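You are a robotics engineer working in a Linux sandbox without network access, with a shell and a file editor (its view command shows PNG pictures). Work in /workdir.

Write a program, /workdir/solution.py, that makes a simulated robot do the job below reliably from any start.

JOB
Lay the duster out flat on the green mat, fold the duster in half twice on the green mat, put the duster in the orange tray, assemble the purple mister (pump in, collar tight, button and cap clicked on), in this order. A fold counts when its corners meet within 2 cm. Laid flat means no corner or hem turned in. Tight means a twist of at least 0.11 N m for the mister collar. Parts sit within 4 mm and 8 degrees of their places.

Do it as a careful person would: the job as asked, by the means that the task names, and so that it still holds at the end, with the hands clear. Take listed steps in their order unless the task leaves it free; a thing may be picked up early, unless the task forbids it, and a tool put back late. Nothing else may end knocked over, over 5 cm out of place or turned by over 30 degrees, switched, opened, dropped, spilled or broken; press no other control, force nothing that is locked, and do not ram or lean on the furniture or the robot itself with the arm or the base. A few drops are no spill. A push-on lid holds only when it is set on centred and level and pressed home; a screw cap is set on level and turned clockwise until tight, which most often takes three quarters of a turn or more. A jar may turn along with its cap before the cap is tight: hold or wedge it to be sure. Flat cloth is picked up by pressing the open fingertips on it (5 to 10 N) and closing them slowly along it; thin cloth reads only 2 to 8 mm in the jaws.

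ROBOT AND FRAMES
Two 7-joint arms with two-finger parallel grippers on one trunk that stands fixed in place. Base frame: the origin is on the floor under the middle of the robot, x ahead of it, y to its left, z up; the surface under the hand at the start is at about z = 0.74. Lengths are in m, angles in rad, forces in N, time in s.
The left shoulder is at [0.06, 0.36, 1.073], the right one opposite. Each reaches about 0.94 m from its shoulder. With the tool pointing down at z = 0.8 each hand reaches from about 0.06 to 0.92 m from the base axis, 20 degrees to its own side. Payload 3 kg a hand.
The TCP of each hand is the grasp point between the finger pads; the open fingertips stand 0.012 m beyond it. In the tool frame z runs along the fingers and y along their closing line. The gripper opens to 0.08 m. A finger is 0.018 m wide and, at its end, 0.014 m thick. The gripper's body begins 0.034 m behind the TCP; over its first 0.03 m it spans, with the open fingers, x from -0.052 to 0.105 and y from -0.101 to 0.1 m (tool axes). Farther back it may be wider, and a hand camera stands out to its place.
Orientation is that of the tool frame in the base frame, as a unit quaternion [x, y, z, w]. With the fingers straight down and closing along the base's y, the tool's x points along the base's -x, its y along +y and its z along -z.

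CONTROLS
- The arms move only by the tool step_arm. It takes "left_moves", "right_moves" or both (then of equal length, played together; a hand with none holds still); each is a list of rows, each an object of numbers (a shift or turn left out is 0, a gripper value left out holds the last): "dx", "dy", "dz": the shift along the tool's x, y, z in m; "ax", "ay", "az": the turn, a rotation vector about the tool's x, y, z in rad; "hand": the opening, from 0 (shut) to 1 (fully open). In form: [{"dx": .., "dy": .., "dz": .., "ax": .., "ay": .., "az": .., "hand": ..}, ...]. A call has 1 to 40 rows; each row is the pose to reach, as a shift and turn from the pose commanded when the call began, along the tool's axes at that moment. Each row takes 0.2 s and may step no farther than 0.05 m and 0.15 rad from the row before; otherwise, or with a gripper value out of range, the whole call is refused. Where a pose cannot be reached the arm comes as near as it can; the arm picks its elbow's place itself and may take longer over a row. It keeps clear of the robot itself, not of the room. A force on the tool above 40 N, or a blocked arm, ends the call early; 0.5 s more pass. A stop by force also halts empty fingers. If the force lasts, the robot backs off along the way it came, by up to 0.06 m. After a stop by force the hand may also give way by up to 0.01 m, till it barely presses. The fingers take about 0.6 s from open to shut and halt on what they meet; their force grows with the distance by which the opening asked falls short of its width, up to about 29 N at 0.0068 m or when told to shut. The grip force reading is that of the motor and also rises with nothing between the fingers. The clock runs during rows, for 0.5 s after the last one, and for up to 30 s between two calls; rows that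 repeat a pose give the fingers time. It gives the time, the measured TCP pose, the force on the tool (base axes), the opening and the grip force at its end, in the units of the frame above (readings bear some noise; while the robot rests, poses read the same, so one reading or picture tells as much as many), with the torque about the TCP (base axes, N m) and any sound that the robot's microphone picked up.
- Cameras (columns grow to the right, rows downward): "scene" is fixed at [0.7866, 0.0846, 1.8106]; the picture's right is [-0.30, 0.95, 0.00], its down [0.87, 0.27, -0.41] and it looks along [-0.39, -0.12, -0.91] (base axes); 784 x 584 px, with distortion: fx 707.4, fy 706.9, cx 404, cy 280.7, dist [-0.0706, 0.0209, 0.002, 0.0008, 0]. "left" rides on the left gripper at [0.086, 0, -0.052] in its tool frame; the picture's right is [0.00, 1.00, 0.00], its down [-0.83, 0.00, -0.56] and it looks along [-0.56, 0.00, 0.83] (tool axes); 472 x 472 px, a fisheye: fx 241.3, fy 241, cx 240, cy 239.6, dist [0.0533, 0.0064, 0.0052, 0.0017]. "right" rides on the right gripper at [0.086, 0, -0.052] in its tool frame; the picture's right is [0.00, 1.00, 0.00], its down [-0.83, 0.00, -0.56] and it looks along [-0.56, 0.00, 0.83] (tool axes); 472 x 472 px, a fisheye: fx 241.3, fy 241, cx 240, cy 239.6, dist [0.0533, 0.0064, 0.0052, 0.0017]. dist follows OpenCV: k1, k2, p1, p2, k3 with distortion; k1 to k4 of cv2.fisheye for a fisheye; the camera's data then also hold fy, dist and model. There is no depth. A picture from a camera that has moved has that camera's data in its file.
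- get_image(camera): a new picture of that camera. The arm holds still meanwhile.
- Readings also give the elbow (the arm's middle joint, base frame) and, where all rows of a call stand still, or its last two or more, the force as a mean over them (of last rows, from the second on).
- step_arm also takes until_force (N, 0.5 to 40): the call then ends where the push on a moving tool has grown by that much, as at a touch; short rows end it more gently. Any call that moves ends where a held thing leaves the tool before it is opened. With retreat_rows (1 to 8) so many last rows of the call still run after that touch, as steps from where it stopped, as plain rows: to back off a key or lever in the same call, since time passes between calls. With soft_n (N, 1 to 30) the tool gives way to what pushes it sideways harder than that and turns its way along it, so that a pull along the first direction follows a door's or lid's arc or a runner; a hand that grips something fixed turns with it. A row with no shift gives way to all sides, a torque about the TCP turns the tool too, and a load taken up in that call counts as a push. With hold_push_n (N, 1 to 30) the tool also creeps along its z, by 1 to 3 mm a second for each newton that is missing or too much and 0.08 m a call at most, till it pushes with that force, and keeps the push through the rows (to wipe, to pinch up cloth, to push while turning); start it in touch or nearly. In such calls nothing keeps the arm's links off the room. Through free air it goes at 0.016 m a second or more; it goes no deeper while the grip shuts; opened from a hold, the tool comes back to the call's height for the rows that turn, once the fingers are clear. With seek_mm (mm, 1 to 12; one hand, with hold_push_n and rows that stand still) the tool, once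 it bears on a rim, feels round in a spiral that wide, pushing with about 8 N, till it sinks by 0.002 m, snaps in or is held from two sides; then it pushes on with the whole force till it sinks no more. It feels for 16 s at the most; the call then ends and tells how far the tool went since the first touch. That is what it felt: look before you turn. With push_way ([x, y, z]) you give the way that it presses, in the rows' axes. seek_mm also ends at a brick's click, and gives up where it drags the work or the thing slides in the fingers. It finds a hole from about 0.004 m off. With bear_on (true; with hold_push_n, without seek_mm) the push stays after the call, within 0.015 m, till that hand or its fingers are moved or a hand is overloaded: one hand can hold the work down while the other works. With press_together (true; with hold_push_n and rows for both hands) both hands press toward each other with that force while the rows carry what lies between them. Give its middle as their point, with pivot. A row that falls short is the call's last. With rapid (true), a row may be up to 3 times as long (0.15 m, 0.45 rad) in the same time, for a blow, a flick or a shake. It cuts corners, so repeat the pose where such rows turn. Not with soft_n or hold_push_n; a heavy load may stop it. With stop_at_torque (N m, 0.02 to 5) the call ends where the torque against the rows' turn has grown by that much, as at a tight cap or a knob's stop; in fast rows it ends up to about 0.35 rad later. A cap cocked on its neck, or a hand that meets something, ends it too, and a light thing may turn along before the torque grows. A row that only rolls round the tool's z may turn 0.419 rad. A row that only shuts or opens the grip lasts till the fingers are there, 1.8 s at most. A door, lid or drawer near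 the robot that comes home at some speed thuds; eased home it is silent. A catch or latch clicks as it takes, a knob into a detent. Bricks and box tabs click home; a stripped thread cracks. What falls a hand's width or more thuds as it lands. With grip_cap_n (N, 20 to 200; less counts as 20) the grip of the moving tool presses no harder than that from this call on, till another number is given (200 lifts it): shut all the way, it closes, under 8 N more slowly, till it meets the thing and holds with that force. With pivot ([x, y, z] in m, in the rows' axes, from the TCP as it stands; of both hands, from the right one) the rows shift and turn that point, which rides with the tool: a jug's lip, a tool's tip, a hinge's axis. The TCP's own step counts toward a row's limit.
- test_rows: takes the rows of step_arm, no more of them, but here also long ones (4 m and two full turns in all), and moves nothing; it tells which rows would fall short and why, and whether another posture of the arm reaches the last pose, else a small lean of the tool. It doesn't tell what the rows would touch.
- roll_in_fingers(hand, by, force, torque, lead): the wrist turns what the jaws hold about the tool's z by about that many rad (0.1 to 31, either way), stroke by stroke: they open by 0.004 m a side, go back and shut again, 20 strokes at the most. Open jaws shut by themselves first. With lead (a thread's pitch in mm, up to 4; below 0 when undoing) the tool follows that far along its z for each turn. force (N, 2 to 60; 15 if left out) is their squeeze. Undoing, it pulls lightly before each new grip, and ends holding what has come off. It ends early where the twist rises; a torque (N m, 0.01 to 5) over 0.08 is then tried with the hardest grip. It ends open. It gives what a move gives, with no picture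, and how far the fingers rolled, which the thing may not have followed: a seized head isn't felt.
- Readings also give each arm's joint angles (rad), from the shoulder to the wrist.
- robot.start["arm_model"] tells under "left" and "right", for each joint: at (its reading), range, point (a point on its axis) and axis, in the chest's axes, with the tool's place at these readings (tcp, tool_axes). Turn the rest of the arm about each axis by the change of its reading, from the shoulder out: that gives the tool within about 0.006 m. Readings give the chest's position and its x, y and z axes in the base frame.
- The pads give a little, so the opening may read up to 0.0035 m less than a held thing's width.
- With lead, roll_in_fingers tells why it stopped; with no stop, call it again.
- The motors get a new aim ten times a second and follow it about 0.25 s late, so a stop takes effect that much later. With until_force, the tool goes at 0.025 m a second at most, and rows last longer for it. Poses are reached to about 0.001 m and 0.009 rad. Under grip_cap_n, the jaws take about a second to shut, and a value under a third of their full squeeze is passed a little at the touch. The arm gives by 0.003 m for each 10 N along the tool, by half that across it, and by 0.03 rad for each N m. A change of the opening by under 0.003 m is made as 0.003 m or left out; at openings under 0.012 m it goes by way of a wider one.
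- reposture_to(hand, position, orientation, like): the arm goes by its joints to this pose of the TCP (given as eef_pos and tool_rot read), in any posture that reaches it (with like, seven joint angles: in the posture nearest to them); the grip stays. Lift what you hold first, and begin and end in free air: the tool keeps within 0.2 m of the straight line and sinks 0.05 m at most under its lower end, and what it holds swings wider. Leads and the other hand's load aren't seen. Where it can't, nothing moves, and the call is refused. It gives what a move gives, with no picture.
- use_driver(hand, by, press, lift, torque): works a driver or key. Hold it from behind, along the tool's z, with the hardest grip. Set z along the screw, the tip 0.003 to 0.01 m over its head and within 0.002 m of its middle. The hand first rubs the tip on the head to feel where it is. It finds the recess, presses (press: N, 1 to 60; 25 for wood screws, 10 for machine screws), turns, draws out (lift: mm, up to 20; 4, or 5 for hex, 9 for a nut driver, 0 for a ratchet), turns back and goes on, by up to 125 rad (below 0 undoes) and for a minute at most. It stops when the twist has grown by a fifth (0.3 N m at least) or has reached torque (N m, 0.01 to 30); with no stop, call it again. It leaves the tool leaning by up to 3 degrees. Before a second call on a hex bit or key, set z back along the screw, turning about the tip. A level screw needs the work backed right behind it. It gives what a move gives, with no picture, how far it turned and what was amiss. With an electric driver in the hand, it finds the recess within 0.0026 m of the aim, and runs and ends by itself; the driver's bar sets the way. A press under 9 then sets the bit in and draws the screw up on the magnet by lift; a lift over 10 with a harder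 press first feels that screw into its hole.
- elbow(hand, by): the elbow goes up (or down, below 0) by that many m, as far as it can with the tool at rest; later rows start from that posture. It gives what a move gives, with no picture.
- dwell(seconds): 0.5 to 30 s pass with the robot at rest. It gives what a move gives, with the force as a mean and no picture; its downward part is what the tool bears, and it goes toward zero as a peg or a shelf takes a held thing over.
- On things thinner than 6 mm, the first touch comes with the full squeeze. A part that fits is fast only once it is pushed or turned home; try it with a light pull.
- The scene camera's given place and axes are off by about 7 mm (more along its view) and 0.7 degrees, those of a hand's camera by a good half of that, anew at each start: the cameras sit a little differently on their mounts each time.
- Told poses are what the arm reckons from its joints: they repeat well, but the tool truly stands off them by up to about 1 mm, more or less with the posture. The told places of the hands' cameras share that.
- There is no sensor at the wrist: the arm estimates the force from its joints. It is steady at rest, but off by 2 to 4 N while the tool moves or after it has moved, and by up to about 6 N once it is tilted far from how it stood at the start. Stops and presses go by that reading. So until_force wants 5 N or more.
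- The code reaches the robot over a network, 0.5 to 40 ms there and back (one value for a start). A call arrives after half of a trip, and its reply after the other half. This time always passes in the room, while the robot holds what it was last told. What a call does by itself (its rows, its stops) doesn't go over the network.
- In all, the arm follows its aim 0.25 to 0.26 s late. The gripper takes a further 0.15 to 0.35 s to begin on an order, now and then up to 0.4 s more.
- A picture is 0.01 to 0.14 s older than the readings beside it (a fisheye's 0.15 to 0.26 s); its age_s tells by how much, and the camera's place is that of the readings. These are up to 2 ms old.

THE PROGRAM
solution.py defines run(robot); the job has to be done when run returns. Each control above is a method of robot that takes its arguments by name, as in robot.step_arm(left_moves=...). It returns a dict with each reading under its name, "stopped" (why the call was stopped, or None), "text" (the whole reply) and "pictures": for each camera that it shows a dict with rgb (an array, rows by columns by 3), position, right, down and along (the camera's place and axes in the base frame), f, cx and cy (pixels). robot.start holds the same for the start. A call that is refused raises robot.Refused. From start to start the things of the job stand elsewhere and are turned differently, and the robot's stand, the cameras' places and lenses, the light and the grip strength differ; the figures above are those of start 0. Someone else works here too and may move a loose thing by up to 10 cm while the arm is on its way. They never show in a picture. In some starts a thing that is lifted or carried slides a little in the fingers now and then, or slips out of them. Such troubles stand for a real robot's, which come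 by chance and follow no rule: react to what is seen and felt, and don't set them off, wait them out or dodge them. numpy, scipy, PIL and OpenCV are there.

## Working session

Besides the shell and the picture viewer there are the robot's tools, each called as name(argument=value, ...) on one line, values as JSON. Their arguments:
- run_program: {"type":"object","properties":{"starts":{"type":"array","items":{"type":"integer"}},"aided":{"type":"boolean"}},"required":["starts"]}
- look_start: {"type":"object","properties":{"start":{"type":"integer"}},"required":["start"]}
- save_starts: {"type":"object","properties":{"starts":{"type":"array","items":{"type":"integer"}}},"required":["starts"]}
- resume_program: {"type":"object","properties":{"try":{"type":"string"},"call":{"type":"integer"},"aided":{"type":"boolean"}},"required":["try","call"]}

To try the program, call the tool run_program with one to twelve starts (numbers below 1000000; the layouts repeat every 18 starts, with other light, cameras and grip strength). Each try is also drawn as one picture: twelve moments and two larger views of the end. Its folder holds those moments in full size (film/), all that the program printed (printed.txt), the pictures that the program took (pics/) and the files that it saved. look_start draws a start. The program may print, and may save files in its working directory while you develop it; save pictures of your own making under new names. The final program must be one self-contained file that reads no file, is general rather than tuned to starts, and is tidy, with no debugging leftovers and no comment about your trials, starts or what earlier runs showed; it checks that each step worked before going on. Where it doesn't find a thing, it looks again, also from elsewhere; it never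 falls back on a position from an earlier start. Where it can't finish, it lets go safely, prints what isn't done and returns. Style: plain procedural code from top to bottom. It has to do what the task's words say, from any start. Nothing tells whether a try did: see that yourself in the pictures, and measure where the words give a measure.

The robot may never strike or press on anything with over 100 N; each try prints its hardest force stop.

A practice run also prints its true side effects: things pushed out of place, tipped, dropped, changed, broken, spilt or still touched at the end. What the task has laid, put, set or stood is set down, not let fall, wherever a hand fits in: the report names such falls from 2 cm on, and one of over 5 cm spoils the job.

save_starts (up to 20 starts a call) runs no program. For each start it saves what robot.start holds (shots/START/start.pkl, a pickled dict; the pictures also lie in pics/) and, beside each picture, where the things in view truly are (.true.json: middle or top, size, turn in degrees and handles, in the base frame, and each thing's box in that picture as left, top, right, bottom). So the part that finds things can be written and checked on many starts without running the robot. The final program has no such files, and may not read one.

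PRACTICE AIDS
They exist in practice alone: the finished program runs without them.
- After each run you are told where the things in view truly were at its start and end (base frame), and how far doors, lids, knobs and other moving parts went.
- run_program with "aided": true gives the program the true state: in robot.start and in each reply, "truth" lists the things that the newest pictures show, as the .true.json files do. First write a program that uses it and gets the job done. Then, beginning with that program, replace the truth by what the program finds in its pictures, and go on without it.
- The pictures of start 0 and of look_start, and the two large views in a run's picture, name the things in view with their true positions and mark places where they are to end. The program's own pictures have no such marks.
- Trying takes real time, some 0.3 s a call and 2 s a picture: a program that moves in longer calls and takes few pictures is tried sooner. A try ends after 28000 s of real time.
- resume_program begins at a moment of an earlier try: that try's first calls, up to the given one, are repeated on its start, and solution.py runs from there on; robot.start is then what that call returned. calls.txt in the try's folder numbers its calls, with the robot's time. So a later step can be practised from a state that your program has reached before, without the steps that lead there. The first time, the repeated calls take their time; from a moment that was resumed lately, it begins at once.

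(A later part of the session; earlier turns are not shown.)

```bash
cd /workdir && cat src/40_cloth_see.py src/50_cloth_move.py
```

```text
# ---------------------------------------------------------------- seeing the duster

def on_mat(points, margin=0.0):
    mat = now["mat"]
    offset = np.asarray(points)[..., :2] - mat[:2]
    return np.maximum(np.abs(offset @ heading(mat[2])), np.abs(offset @ heading(mat[2] + np.pi / 2))) < mat[3] - margin


def cell_places(view):
    return to_world(view, np.stack(np.meshgrid(*map(np.arange, view["seen"].shape[::-1])), -1))


def cloth_view(shot, centre=None, z=MAT_TOP + 0.002):
    """A top view with the duster's mask, or None where it isn't to be seen."""
    view = top_view(shot, now["mat"][:2] if centre is None else centre, 0.29, z)
    red, blue, light = tints(view["rgb"])
    mat = on_mat(cell_places(view), 0.004) & view["seen"]
    green = mat & (red < -0.35)
    bare = np.median(red[green]) if green.sum() > 500 else -0.65
    dyed = opened((red > 0.3) & (blue > -0.2) & (blue < 0.25) & view["seen"], 1)
    woven = closed(dyed, 14)
    mask = opened(np.where(mat, (red > 0.55 * bare) & (blue < 0.3) & grown(dyed, 24), woven), 2)
    found = [p for p in patches(mask, 3000) if (p & dyed).sum() > 0.35 * p.sum()]
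    if not found:
        return None
    view.update(mask=ndimage.binary_fill_holes(found[0]), red=red, light=light)
    return view


def cloth_rim(view):
    """The outline, counter-clockwise, with a point every millimetre."""
    rim = to_world(view, ndimage.gaussian_filter1d(outline(view["mask"]), 2.0, axis=0, mode="wrap"))
    rim = rim if cv2.contourArea(rim.astype(np.float32), True) > 0 else rim[::-1]
    run = np.r_[0.0, np.cumsum(np.linalg.norm(np.diff(rim, axis=0), axis=1))]
    return np.stack([np.interp(np.arange(0.0, run[-1], 0.001), run, rim[:, k]) for k in (0, 1)], 1)


def cloth_tips(view, most=99):
    """The outline's tips, counter-clockwise: where their two edges would meet, the ways along these, and the outline to the next tip.
    Where there are too many, those are left out that add the least to the area between them."""
    rim = cloth_rim(view)
    ahead, behind = np.roll(rim, -35, 0) - rim, np.roll(rim, 35, 0) - rim
    angles = (np.arctan2(behind[:, 1], behind[:, 0]) - np.arctan2(ahead[:, 1], ahead[:, 0])) % (2 * np.pi)
    found = np.flatnonzero((angles == ndimage.minimum_filter1d(angles, 70, mode="wrap")) & (angles < 2.25))
    while len(found) > most:
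        found = np.delete(found, np.argmax([cv2.contourArea(np.delete(rim[found], i, 0).astype(np.float32)) for i in range(len(found))]))
    tips = []
    for index, following in zip(found, np.r_[found[1:], found[:1] + len(rim)]):
        runs = [rim[(index + way * np.arange(14, 72)) % len(rim)] for way in (1, -1)]
        ways = [np.linalg.svd(run - run.mean(0), full_matrices=False)[2][0] for run in runs]
        ways = [way * np.sign(way @ (run[-1] - run[0])) for way, run in zip(ways, runs)]
        steps = np.linalg.lstsq(np.c_[ways[0], -ways[1]], runs[1].mean(0) - runs[0].mean(0), rcond=None)[0]
        meeting = runs[0].mean(0) + steps[0] * ways[0]
        blunt = np.linalg.norm(meeting - rim[index])
        tips.append({"at": meeting if blunt < 0.02 else rim[index], "end": rim[index], "ahead": ways[0], "behind": ways[1],
                     "blunt": blunt, "angle": (bearing(ways[1]) - bearing(ways[0])) % (2 * np.pi), "edge": rim[np.arange(index, following) % len(rim)]})
    return tips


def is_corner(tip, leeway=1.0):
    return abs(tip["angle"] - np.pi / 2) < 0.3 * leeway and tip["blunt"] < 0.012 * leeway


def cloth_edges(view, most=99):
    """The edges from tip to tip: both tips, the length, how far the outline strays from it, and the way into the cloth."""
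    tips = cloth_tips(view, most)
    edges = []
    for first, second in zip(tips, tips[1:] + tips[:1]):
        inward = bearing(second["at"] - first["at"]) + np.pi / 2
        edges.append({"tips": (first, second), "length": np.linalg.norm(second["at"] - first["at"]), "inward": wrap(inward),
                      "stray": np.abs((first["edge"] - first["at"]) @ heading(inward)).max()})
    return edges


def cloth_area(view):
    return view["mask"].sum() * view["cell"] ** 2


# ---------------------------------------------------------------- handling the duster

DUSTER = 0.30                   # its side
WIDE = 0.056                    # the opening for a pinch that can be smoothed out again
HEM_INSET, END_INSET = 0.042, 0.02
FLAP = 0.045                    # so much of a pinched hem hangs below the fingertips
TOUCH = MAT_TOP + TIP + 0.002   # the TCP's height with the fingertips on one layer
LIGHT = (0.002, 0.0, -0.002, -0.003)
FIRM = (-0.002, -0.003, -0.0035)
CLUTTER = 0.803                 # beside the mat the hands stay above this height


def at_mat(x, y):
    mat = now["mat"]
    return mat[:2] + x * heading(mat[2]) + y * heading(mat[2] + np.pi / 2)


def is_clear(q):
    """Whether the hand's body keeps off the bottle and above what stands beside the mat."""
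    points = body_points(q)
    beside = np.abs((points[:, :2] - now["mat"][:2]) @ heading(now["mat"][2] + np.pi / 2)) > now["mat"][3] + 0.006
    near = np.linalg.norm(points[:, :2] - now["bottle"][:2], axis=1) < 0.036
    return not ((beside & (points[:, 2] < CLUTTER)) | (near & (points[:, 2] < 0.885))).any()


def reachable(hand, q):
    """The pose, leaning as far as the arm needs, and raised so that the hand's body clears the mat."""
    q = leaned_to_reach(hand, q)
    return shifted(q, [0, 0, max(0.0, MAT_TOP + 0.012 - body_points(q)[:, 2].min())])


def pinch_pose(hand, xy, yaws, pitches=(0.1, 0.0, 0.22, -0.12, -0.25)):
    """The first pose with one of these yaws and pitches in which the hand can pinch at xy; None if there is none."""
    for yaw in yaws:
        for pitch in pitches:
            q = unwound(hand, pose(xy, TOUCH + 0.007 * max(0.0, abs(pitch) - 0.1), yaw, pitch))
            if can_reach(hand, q) and is_clear(q):
                return q
    return None


def corner_pose(hand, tip, along, inward, insets=(END_INSET, HEM_INSET)):
    """The pose on a corner with the fingers closing across its hem; along leads from the tip along that hem."""
    return pinch_pose(hand, tip + insets[0] * along + insets[1] * inward, bearing(along) + np.array([0.0, 0.12, -0.12, 0.24, -0.24]))


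def holding(hands, least=0.0009):
    return all(least < opening(hand) < 0.02 for hand in hands)


def press_along(poses, step, widths=None):
    """Fingertips on cloth meet brief jolts; the move is taken up again after them."""
    for _ in range(3):
        if not follow({hand: [q] for hand, q in poses.items()}, step, 0.14, widths, rest=1):
            break


def pinch(poses, heights=FIRM, width=WIDE, least=0.0017):
    """Set the open fingertips on the cloth and close them, at each of these heights in turn till all hands have cloth."""
    if any(q is None for q in poses.values()):
        log("MISS no pinch pose", poses)  #dev
        return False
    if travel({hand: shifted(q, [0, 0, 0.04]) for hand, q in poses.items()}, widths=dict.fromkeys(poses, width), rest=1):
        return False
    empty = list(poses)
    for number, height in enumerate(heights):
        if number:
            set_jaws(dict.fromkeys(empty, width))
        else:
            follow({hand: [shifted(poses[hand], [0, 0, 0.012])] for hand in empty}, 0.03, 0.14)
        for _ in range(4):
            if max(map(opening, empty)) > 0.014:
                press_along({hand: shifted(poses[hand], [0, 0, height]) for hand in empty if opening(hand) > 0.014}, 0.005)
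            if not set_jaws(dict.fromkeys(empty, 0.0))["stopped"]:
                break
        log("PINCH", height, [(hand, float(tool(hand)[2].round(4)), opening(hand), now[hand + "_force"][2]) for hand in empty])  #dev
        empty = [hand for hand in poses if not holding([hand], least)]
        if not empty:
            break
    return holding(poses)


def lift(hands, by=0.08):
    return follow({hand: [leaned_to_reach(hand, shifted(tool(hand), [0, 0, by]))] for hand in hands}, 0.04, 0.14)


def let_go(hands, width=0.04):
    """Open and rise. Shutting and opening once more frees cloth that clings to a pad."""
    set_jaws(dict.fromkeys(hands, width))
    lift(hands)
    set_jaws(dict.fromkeys(hands, 0.0))
    set_jaws(dict.fromkeys(hands, width))


def look_at_duster():
    travel({"right": parking("right")})
    return cloth_view(look_from("left", view_pose("left", now["mat"][:2], 1.14, 0.0, 0.4)))


def hanging_shape(shots, top):
    """The points under the hand at which all the pictures show the duster."""
    line = np.arange(-0.15, 0.15, 0.004)
    points = np.stack(np.meshgrid(top[0] + line, top[1] + line, top[2] - np.arange(0.1, 0.42, 0.004), indexing="ij"), -1)
    votes, empty = 0, False
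    for shot in shots:
        red, blue, _ = tints(shot["rgb"])
        woven = grown(closed(opened((red > 0.3) & (blue > -0.2) & (blue < 0.25), 1), 13), 1)
        pixels = project(shot, points)
        seen, hit = in_sight(shot, pixels), sample(woven.astype(np.uint8), pixels) > 0
        votes, empty = votes + (seen & hit), empty | (seen & ~hit)
    labels, count = ndimage.label((votes >= 2) & ~empty, np.ones((3, 3, 3)))
    sizes = np.bincount(labels.ravel())[1:]
    return points[labels == 1 + np.argmax(sizes)] if count and sizes.max() > 300 else None


def take_any_edge(view, attempt):
    """The left hand pinches the outline: of a heap anywhere, else a little way from a corner."""
    depth = ndimage.distance_transform_edt(view["mask"]) * view["cell"]
    places = cell_places(view)
    middle, ring = places[view["mask"]].mean(0), places[np.abs(depth - 0.026) < 0.001]
    spots = [tip["at"] + 0.09 * tip[way] for tip in cloth_tips(view) if is_corner(tip) for way in ("ahead", "behind")]
    way = heading((2.2, 1.0, 3.3, 0.2)[attempt % 4])
    spread = cloth_area(view) > 0.4 * DUSTER ** 2
    if spread and spots:
        spot = ring[np.argmin(np.linalg.norm(ring - max(spots, key=lambda spot: spot @ way), axis=1))]
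    else:
        spot = ring[np.argmax(ring @ way)]
    yaws = bearing(middle - spot) + np.add.outer([0.0, 0.3, -0.3, 0.7, -0.7, 1.2, -1.2], [0.0, np.pi]).ravel()
    return pinch({"left": pinch_pose("left", spot, yaws)}, *((FIRM, 0.045) if spread and attempt else (LIGHT, 0.034)))


def take_lowest_corner():
    """The left hand hangs the duster up and the right one takes its lowest point, which is a corner."""
    top = leaned_to_reach("left", pose(at_mat(-0.05, 0.0), 1.36, -1.2))
    move("left", shifted(tool("left"), [0, 0, 0.12]), unwound("left", top), step=0.06)
    shots = []
    for yaw in (0.6, 2.1, 1.35):
        swing("right", view_pose("right", top[:2], 1.13, yaw, -0.75, 0.28))
        set_jaws({"right": FULL_OPEN})
        shots.append(picture("right"))
    shape = hanging_shape(shots, top)
    if shape is None or not holding(["left"]):
        return False
    lowest = shape[:, 2].min()
    grip = shape[np.abs(shape[:, 2] - lowest - 0.022) < 0.005].mean(0)
    log("HANG", top[:3], "lowest", shape[shape[:, 2] < lowest + 0.003].mean(0), "grip", grip, truth("duster"))  #dev
    goal = pose(grip[:2], grip[2], 1.7, -1.3)
    swing("right", shifted(goal, np.r_[-0.11 * heading(1.7), -0.01]))
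    creep("right", shifted(goal, np.r_[-0.02 * heading(1.7), -0.01]), goal, rest=1)
    set_jaws({"right": 0.0})
    log("TAKEN", opening("left"), opening("right"), truth("duster"))  #dev
    return holding(HANDS)


def held_pair(middle, way, z, span, pitches=(0.0, 0.0)):
    """The two hands' poses, side by side and facing this way, with their cameras outward."""
    return {hand: reachable(hand, pose(middle + SIDE[hand] * span / 2 * heading(way + np.pi / 2), z, way - SIDE[hand] * np.pi / 2, pitch))
            for hand, pitch in zip(HANDS, pitches)}


def move_pair(steps, *limits, hands=HANDS, **options):
    return follow({hand: [unwound(hand, step[hand]) for step in steps] for hand in hands}, *limits, **options)


def hands_apart():
    return float(np.linalg.norm(tool("left")[:3] - tool("right")[:3]))


def laying_arc(start, end, high, low):
    """Places and heights along which hanging cloth is drawn onto a top, its lower end first and always a little taut."""
    return [(start + (end - start) * share, low + (high - low) * (1 - share ** 1.5)) for share in np.linspace(0.0, 1.0, 12)]


def lay_down(arc):
    """Both hands hang the duster up over the arc's beginning and follow the arc. Tells whether they still hold it."""
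    here, there = {hand: tool(hand) for hand in HANDS}, {hand: unwound(hand, arc[0][hand]) for hand in HANDS}
    lines = [(poses["left"] - poses["right"])[:2] for poses in (here, there)]
    ready = []
    for share in np.linspace(0.1, 1.0, 6):
        between = {hand: here[hand] + share * (there[hand] - here[hand]) for hand in HANDS}
        middle = (between["left"] + between["right"])[:2] / 2
        span = np.linalg.norm(lines, axis=1) @ [1 - share, share]
        half = span / 2 * heading(bearing(lines[0]) + share * wrap(bearing(lines[1]) - bearing(lines[0])))
        ready.append({hand: reachable(hand, np.r_[middle + SIDE[hand] * half, there[hand][2] + 0.05, between[hand][3:]]) for hand in HANDS})
    stop = move_pair(ready + arc[:1], 0.05, 0.2, rest=2)
    log("READY", stop, opening("left"), opening("right"), truth("duster"))  #dev
    if now.get("peek"): picture("left"); picture("right")  #dev
    if stop or not holding(HANDS):
        return False
    stop = move_pair(arc[1:], 0.045, 0.14)
    log("LAID", stop, opening("left"), opening("right"), truth("duster"))  #dev
    if now.get("peek"): picture("left"); picture("right")  #dev
    return not stop and holding(HANDS)


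def put_hem_down(hands, forward):
    """The hem hangs from the pinch as a flap; drawing back on the way down lays it out ahead."""
    steps = ((0.003, 0.017), (0.02, 0.027), (0.04, 0.037))
    follow({hand: [shifted(tool(hand), np.r_[-back * forward, -down]) for back, down in steps] for hand in hands}, 0.012, 0.14)
    let_go(hands, 0.03)


def tug(corners):
    """Shut fingertips press on the very corners and draw them along the mat; corners gives each hand's pose and shift."""
    poses = {hand: q for hand, (q, _) in corners.items()}
    if travel({hand: shifted(q, [0, 0, 0.03]) for hand, q in poses.items()}, 0.9, dict.fromkeys(poses, 0.0), rest=1):
        return
    follow({hand: [shifted(q, [0, 0, 0.01])] for hand, q in poses.items()}, 0.03, 0.14)
    press_along({hand: shifted(q, [0, 0, -0.001]) for hand, q in poses.items()}, 0.005)
    press_along({hand: shifted(q, np.r_[by, -0.001]) for hand, (q, by) in corners.items()}, 0.01)
    log("TUGGED", {h: c[1].round(3) for h, c in corners.items()}, [now[h + "_force"] for h in corners], truth("duster"))  #dev
    lift(list(poses))


def slack_corners(view):
    """With three edges smooth and the nearest one slack: for each hand the pose on its corner and the way that this has to go."""
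    edges = cloth_edges(view, 4)
    if len(edges) < 4:
        return {}
    number = int(np.argmin([abs(edge["inward"]) for edge in edges]))
    hem, right_side, far, left_side = edges[number:] + edges[:number]
    if min(edge["length"] for edge in edges) < DUSTER - 0.1 or far["length"] < DUSTER - 0.02:
        return {}
    inward = -heading(far["inward"])
    corners = {}
    for hand, tip, side in zip(HANDS, hem["tips"], (left_side, right_side)):
        along = heading(bearing(inward) - SIDE[hand] * np.pi / 2)
        short = np.maximum([DUSTER - side["length"], (DUSTER - hem["length"]) / 2], 0.0)
        q = corner_pose(hand, tip["end"], along, inward, (0.009, 0.011))
        if q is not None:
            corners[hand] = (q, -(short[0] + 0.004) * inward - (short[1] + 0.007) * along)
    return corners


def give_up_grips():
    """Lower whatever the hands hold onto the middle of the mat, and let go."""
    for hand in ("right", "left"):
        if holding([hand]) and not (hand == "right" and holding(["left"])):
            other = "left" if hand == "right" else "right"
            let_go([other])
            travel({other: parking(other)}, 1.08)
            yaw = -SIDE[hand] * 1.2
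            steps = [unwound(hand, reachable(hand, pose(at_mat(x, 0.0), z, yaw))) for x, z in ((0.06, 1.17), (0.04, 1.0), (-0.06, 0.78))]
            move(hand, *steps, step=0.05)
        let_go([hand])


def take_second_corner():
    """Laid down by both hands, the duster is a triangle. Its tip is the corner next to the right hand's."""
    taut, way = np.clip(hands_apart(), 0.22, 0.4), 0.12
    span = min(taut, 0.29)
    end = at_mat(-0.125, -0.115) + span / 2 * heading(way + np.pi / 2)
    move_pair([held_pair(end + 0.12 * heading(way), way, 1.15, taut)], 0.05, 0.2, rest=2)
    if not lay_down([held_pair(middle, way, z, span) for middle, z in laying_arc(end + 0.28 * heading(way), end, 1.01, 0.8)]):
        return False
    set_jaws({"left": 0.04})
    aside = shifted(pose(at_mat(-0.135, -0.125), 0.815, np.pi / 2), [0, 0, 0, 0, 0.1, -0.35])
    creep("left", shifted(tool("left"), [0.03, 0, 0.1]), step=0.04)
    swing("right", aside)
    view = cloth_view(look_from("left", view_pose("left", at_mat(0.01, 0.1), 1.14, -0.3, 0.4)))
    tips = [] if view is None else [tip for tip in cloth_tips(view) if is_corner(tip, 2.0)]
    tips = [tip for tip in tips if 0.17 < np.linalg.norm(tip["at"] - aside[:2]) < 0.32 and tip["behind"] @ unit(aside[:2] - tip["at"]) > 0.8]
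    log("APEX", now["npic"], [(t["at"] - now["mat"][:2], t["angle"], np.linalg.norm(t["at"] - aside[:2])) for t in tips], truth("duster"))  #dev
    if not tips:
        return False
    tip = min(tips, key=lambda tip: bearing(tip["at"] - aside[:2]))
    inward = heading(bearing(tip["behind"]) - np.pi / 2)
    return pinch({"left": corner_pose("left", tip["at"], tip["behind"], inward)}) and not lift(HANDS, 0.1)


def lay_out_left_side():
    """Held by two neighbouring corners, the duster is laid down aslant, so that the hem under the left hand lies smooth."""
    way, end = 1.0, at_mat(-0.029, 0.102)
    arc = []
    for place, z in laying_arc(end - 0.27 * heading(way), end, 1.0, TOUCH + FLAP):
        for facing in way - np.arange(0.0, 0.6, 0.02):
            right = reachable("right", pose(place + 0.252 * heading(facing - np.pi / 2), z + 0.02, facing + np.pi / 2))
            if np.linalg.norm(right[4:]) < 0.6:
                break
        arc.append({"left": pose(place, z, way - np.pi / 2), "right": right})
    if not lay_down(arc):
        return False
    put_hem_down(HANDS, heading(way))
    return True


def hem_grips(view):
    """The two hands' poses for the corners of the best whole, straight hem that they can take; None if there is none."""
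    hems = [edge for edge in cloth_edges(view) if abs(edge["length"] - DUSTER) < 0.016 and edge["stray"] < 0.016
            and abs(edge["inward"]) < 1.1 and all(is_corner(tip, 1.6) for tip in edge["tips"])]
    for hem in sorted(hems, key=lambda edge: abs(edge["length"] - DUSTER) + 0.005 * abs(edge["inward"])):
        poses = {hand: corner_pose(hand, tip["at"], heading(hem["inward"] - SIDE[hand] * np.pi / 2), heading(hem["inward"]))
                 for hand, tip in zip(HANDS, hem["tips"])}
        if all(q is not None for q in poses.values()):
            return poses
    return None


def spread_out(poses):
    """Both hands take a hem by its corners, hang the duster up and draw it onto the mat."""
    if not pinch(poses):
        return False
    span = hands_apart() - 0.002
    start = at_mat(min(0.2, 0.845 - now["mat"][0]), 0.02)
    arc = [held_pair(middle, 0.0, z, span, (0.1, 0.1)) for middle, z in laying_arc(start, at_mat(-0.09, 0.02), 1.0, TOUCH + FLAP)]
    if lift(HANDS, 0.12) or not lay_down(arc):
        return False
    put_hem_down(HANDS, -heading(0.0))
    return True


def is_square(view, sides, slack):
    """Whether the duster lies on the mat with four clean corners and sides of these lengths."""
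    edges = cloth_edges(view)
    lengths = np.sort([edge["length"] for edge in edges])
    return (len(edges) == 4 and all(is_corner(edge["tips"][0]) and edge["stray"] < slack + 0.004 for edge in edges)
            and np.abs(lengths - np.repeat(sorted(sides), 2)).max() < slack and on_mat(cloth_rim(view), -0.004).all())


def lay_flat():
    """Returns the view of the flat duster, or None."""
    passes = 0
    for attempt in range(14):
        view = look_at_duster()
        show(view)  #dev
        if view is None:
            return None
        if is_square(view, (DUSTER, DUSTER), 0.011):
            return view
        poses = hem_grips(view) if passes < 2 else None
        passes = passes + 1 if poses else 0
        if poses:
            done = spread_out(poses)
        else:
            done = take_any_edge(view, attempt) and take_lowest_corner() and take_second_corner() and lay_out_left_side()
        if not done:
            log("MISS")  #dev
            give_up_grips()
        if attempt >= now.get("most", 99): return None  #dev
    return None


def middle_line(view, facing):
    """The middles of the duster's left and right edges, for one who faces this way, and the way from the right one to the left."""
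    edges = sorted(cloth_edges(view, 4), key=lambda edge: np.sin(edge["inward"] - facing))
    left, right = ((edge["tips"][0]["at"] + edge["tips"][1]["at"]) / 2 for edge in (edges[0], edges[-1]))
    return left, right, unit(left - right)


def hang_and_lay_back(span, middle, way, pitches, layers):
    """The hands lift the line that they hold till the halves hang together, and lay these down by drawing back."""
    hang = MAT_TOP + TIP + DUSTER / 2 - 0.022
    end, low = middle - (DUSTER / 4 - 0.022) * heading(way), TOUCH + 0.002 * layers + 0.002
    arc = [held_pair(place, way, z, span, pitches) for place, z in laying_arc(end + 0.165 * heading(way), end, hang + 0.008, low)]
    line = (tool("left") - tool("right"))[:2]
    lifted = held_pair(tool("right")[:2] + line / 2, bearing(line) - np.pi / 2, hang + 0.03, span, pitches)
    if move_pair([lifted], 0.04, 0.14) or not lay_down(arc):
        return False
    let_go(HANDS, 0.03)
    return True


def fold_once(view):
    left, right, across = middle_line(view, 0.0)
    poses = {"left": pinch_pose("left", left - 0.017 * across, [bearing(-across)]),
             "right": pinch_pose("right", right + 0.017 * across, [bearing(across)])}
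    return pinch(poses, FIRM, 0.045) and hang_and_lay_back(hands_apart() - 0.006, at_mat(-0.025, -0.005), np.pi / 4, (0.1, 0.1), 2)


def fold_again(view):
    """A pinch takes the top layer only. So the right hand lifts the first fold, which raises a ridge of both layers for the left hand."""
    left, right, across = middle_line(view, -np.pi / 4)
    ridge = pinch_pose("left", left - 0.018 * across, [bearing(-across)], (-0.55,))
    fold = pinch_pose("right", right + 0.012 * across, [bearing(across)], (-0.33,))
    if ridge is None or fold is None:
        return False
    if travel({"left": shifted(ridge, np.r_[0.04 * across, 0.06]), "right": shifted(fold, [0, 0, 0.06])}, widths={"left": 0.07}):
        return False
    if not pinch({"right": fold}, FIRM, 0.045) or creep("right", shifted(fold, [0, 0, 0.072])):
        return False
    if creep("left", shifted(ridge, [0, 0, 0.06]), shifted(ridge, [0, 0, 0.021]), rest=1):
        return False
    if now.get("peek"): picture("left")  #dev
    set_jaws({"left": 0.0})
    if now.get("peek"): picture("left")  #dev
    span = hands_apart() - 0.003
    return holding(HANDS) and hang_and_lay_back(span, at_mat(0.0, 0.0), -np.pi / 4, (-0.2, -0.33), 4)


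# ---------------------------------------------------------------- the tray

TRAY_SIDE, TRAY_RIM, TRAY_FLOOR = 0.21, 0.775, 0.744


def look_for_tray():
    """The tray's middle and turn, or None."""
    spots = [at_mat(0.12, -0.3), at_mat(0.0, -0.5), at_mat(0.15, -0.55), at_mat(0.1, 0.0)]
    for _ in range(6):
        spot = spots.pop(0) if spots else None
        if spot is None:
            break
        view = top_view(look_from("right", view_pose("right", spot, 1.15, 0.0, 0.28, 0.07)), spot, 0.4, TRAY_RIM, 0.002)
        red, blue, _ = tints(view["rgb"])
        for patch in patches(opened((red > 0.28) & (blue < -0.55) & view["seen"], 4), 1500)[:1]:
            box = to_world(view, cv2.boxPoints(cv2.minAreaRect(outline(patch))))
            log("TRAYBOX", now["npic"], box.mean(0), np.linalg.norm(box - np.roll(box, 1, 0), axis=1), truth("duster tray"))  #dev
            if np.abs(np.linalg.norm(box - np.roll(box, 1, 0), axis=1) - TRAY_SIDE).max() < 0.014:
                return box.mean(0), wrap(4 * bearing(box[1] - box[0])) / 4
            spots.insert(0, box.mean(0))
    return None


def carry_to_tray(view):
    """The right hand's fingers slide along the mat from both sides of the open corner, and so take all four layers.
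    The duster is peeled off the mat and drawn onto the tray's floor, from corner to corner."""
    travel({"left": parking("left")})
    tray = look_for_tray()
    tips = [edge["tips"][0]["at"] for edge in cloth_edges(view, 4)]
    tip = max(tips, key=lambda tip: tip[0])
    inward = bearing(np.mean(tips, 0) - tip)
    q = pinch_pose("right", tip + 0.031 * heading(inward), [inward], (0.0, 0.1, 0.2))
    if tray is None or not pinch({"right": q}, FIRM[:1], FULL_OPEN):
        return False
    if now.get("peek"): picture("right")  #dev
    peel = laying_arc(q[:2] + 0.14 * heading(inward), q[:2], 0.96, TOUCH)[::-1]
    creep("right", *(unwound("right", reachable("right", pose(place, z, inward, 4 * (z - TOUCH)))) for place, z in peel))
    log("LIFTED", opening("right"), truth("duster"))  #dev
    if now.get("peek"): picture("right")  #dev
    middle, way = tray[0], tray[1] - np.pi / 4
    arc = laying_arc(middle - 0.09 * heading(way), middle + 0.075 * heading(way), 0.945, 0.768)
    arc = [unwound("right", reachable("right", pose(place, z, way + np.pi, 4 * (z - 0.768)))) for place, z in arc]
    if move("right", shifted(tool("right"), [0, 0, 0.06]), shifted(arc[0], [0, 0, 0.075]), step=0.04, turn=0.14) or creep("right", arc[0], rest=2):
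        return False
    log("OVER", opening("right"), truth("duster"))  #dev
    if now.get("peek"): picture("right")  #dev
    creep("right", *arc[1:])
    let_go(["right"], 0.05)
    return True
```

```bash
cd /workdir; ls dev; cat dev/m6.py; ls dev/m*.py; cat dev/ml.sh dev/lg.sh; cat dev/build.py
```

```text
base.py
build.py
cam.py
crop.py
devhead.py
e1.py
e10.py
e11.py
e12.py
e13.py
e14.py
e15.py
e16.py
e17.py
e18.py
e19.py
e2.py
e20.py
e21.py
e22.py
e23.py
e3.py
e4.py
e5.py
e6.py
e7.py
e8.py
e9.py
k1.py
k2.py
k3.py
lg.sh
looks.sh
m1.py
m2.py
m3.py
m4.py
m5.py
m6.py
m7.py
mh.py
ml.sh
mont.py
off.py
old50.py
ov.py
own.py
raw.py
show.py
side.py
sumc.py
t1.py
t10.py
t11.py
t12.py
t13.py
t14.py
t15.py
t2.py
t3.py
t4.py
t5.py
t6.py
t7.py
t8.py
t9.py
tell.py
tops.py
x.py
def tr(tag,hand='right'):
    picture(hand)
    log(tag,[(k,truth(NAME[k])['centre'],truth(NAME[k])['tilt'],truth(NAME[k])['foot_top_z']) for k in NAME if truth(NAME[k])])
def run(robot):
    begin(robot); restore('037_start13',9)
    set_jaws({'right':0.05}); lift(['right'],0.08)
    now['tray']=look_for_tray()
    now['stage']=at_mat(-0.15,-0.08); c=at_mat(-0.125,-0.331)
    for attempt in range(3):
        shots=survey(c)
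        now['bottle']=find_part(shots,'bottle',c) if not attempt else now['bottle']; now['holder']=np.array([0.019,-0.147])
        g=map_surroundings(shots,c); parts={k:come_to_rest(shots,g,k,find_part(shots,k,c)) for k in ('button',)}
        kind='button'
        hand,held=pick_up(shots,g,parts,kind); log('HELD',hand,held)
        if hand is None: continue
        if ready_to_set(kind,held[:3],held[3:]): break
        put_on_mat(hand,kind,held); c=open_place()
    ok=set_on(hand,kind,held); log('OK',ok)
    for f in (8,12,16,20,25):
        log('PUSH',f,push(hand,f),tool(hand).round(4),now['text'][-150:].replace('\n',' ')); tr('after')
dev/m1.py
dev/m2.py
dev/m3.py
dev/m4.py
dev/m5.py
dev/m6.py
dev/m7.py
dev/mh.py
dev/mont.py
#!/bin/bash
# ml.sh run [from-line] : compact log incl. calls
tail -n +${2:-1} runs/$1/log.txt | grep -v ' image ' | python3 -c "
import sys,re
for l in sys.stdin:
    l=l.rstrip()
    l=re.sub(r' J\[.*?\]','',l); l=re.sub(r'\(\d+s\) ','',l); l=re.sub(r'(\d\.\d{4})\d+',r'\1',l); l=re.sub(r' +',' ',l).replace('array','').replace(', ',',')
    l=re.sub(r\"\('(bottle|board| board|button|er cap)'.*?\),?\",'',l) if '${ALL}'=='' else l
    l=re.sub(r'chest .*?\]\]','',l)
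    print(l[:${3:-260}])
"
#!/bin/bash
# usage: lg.sh run [pattern]  -> non-call lines of the log, truth shortened
grep -v '^#' runs/$1/log.txt | python3 -c "
import sys,re
for l in sys.stdin:
    l=re.sub(r\"\{'name': 'duster'.*?'own_corners': (\[\[.*?\]\]), 'lies_open': ([0-9.]+).*?\}\",r'\1 \2',l.rstrip())
    l=re.sub(r'(\d\.\d{4})\d+',r'\1',l); l=re.sub(r' +',' ',l).replace('array','')
    print(l[:${3:-330}])
" | grep -E "${2:-.}"
import sys, glob, re
final = '--final' in sys.argv
extra = [a for a in sys.argv[1:] if not a.startswith('--')]
s = ''.join(open(f).read() for f in sorted(glob.glob('/workdir/src/*.py')))
if final:
    s = ''.join(l for l in s.splitlines(True) if not l.rstrip().endswith('#dev'))
else:
    s = open('/workdir/dev/devhead.py').read() + s + ''.join(open(f).read() for f in extra)
s = s.rstrip() + '\n'
compile(s, 'solution.py', 'exec')
open('/workdir/solution.py', 'w').write(s)
print('built', len(s.splitlines()), 'lines')
```

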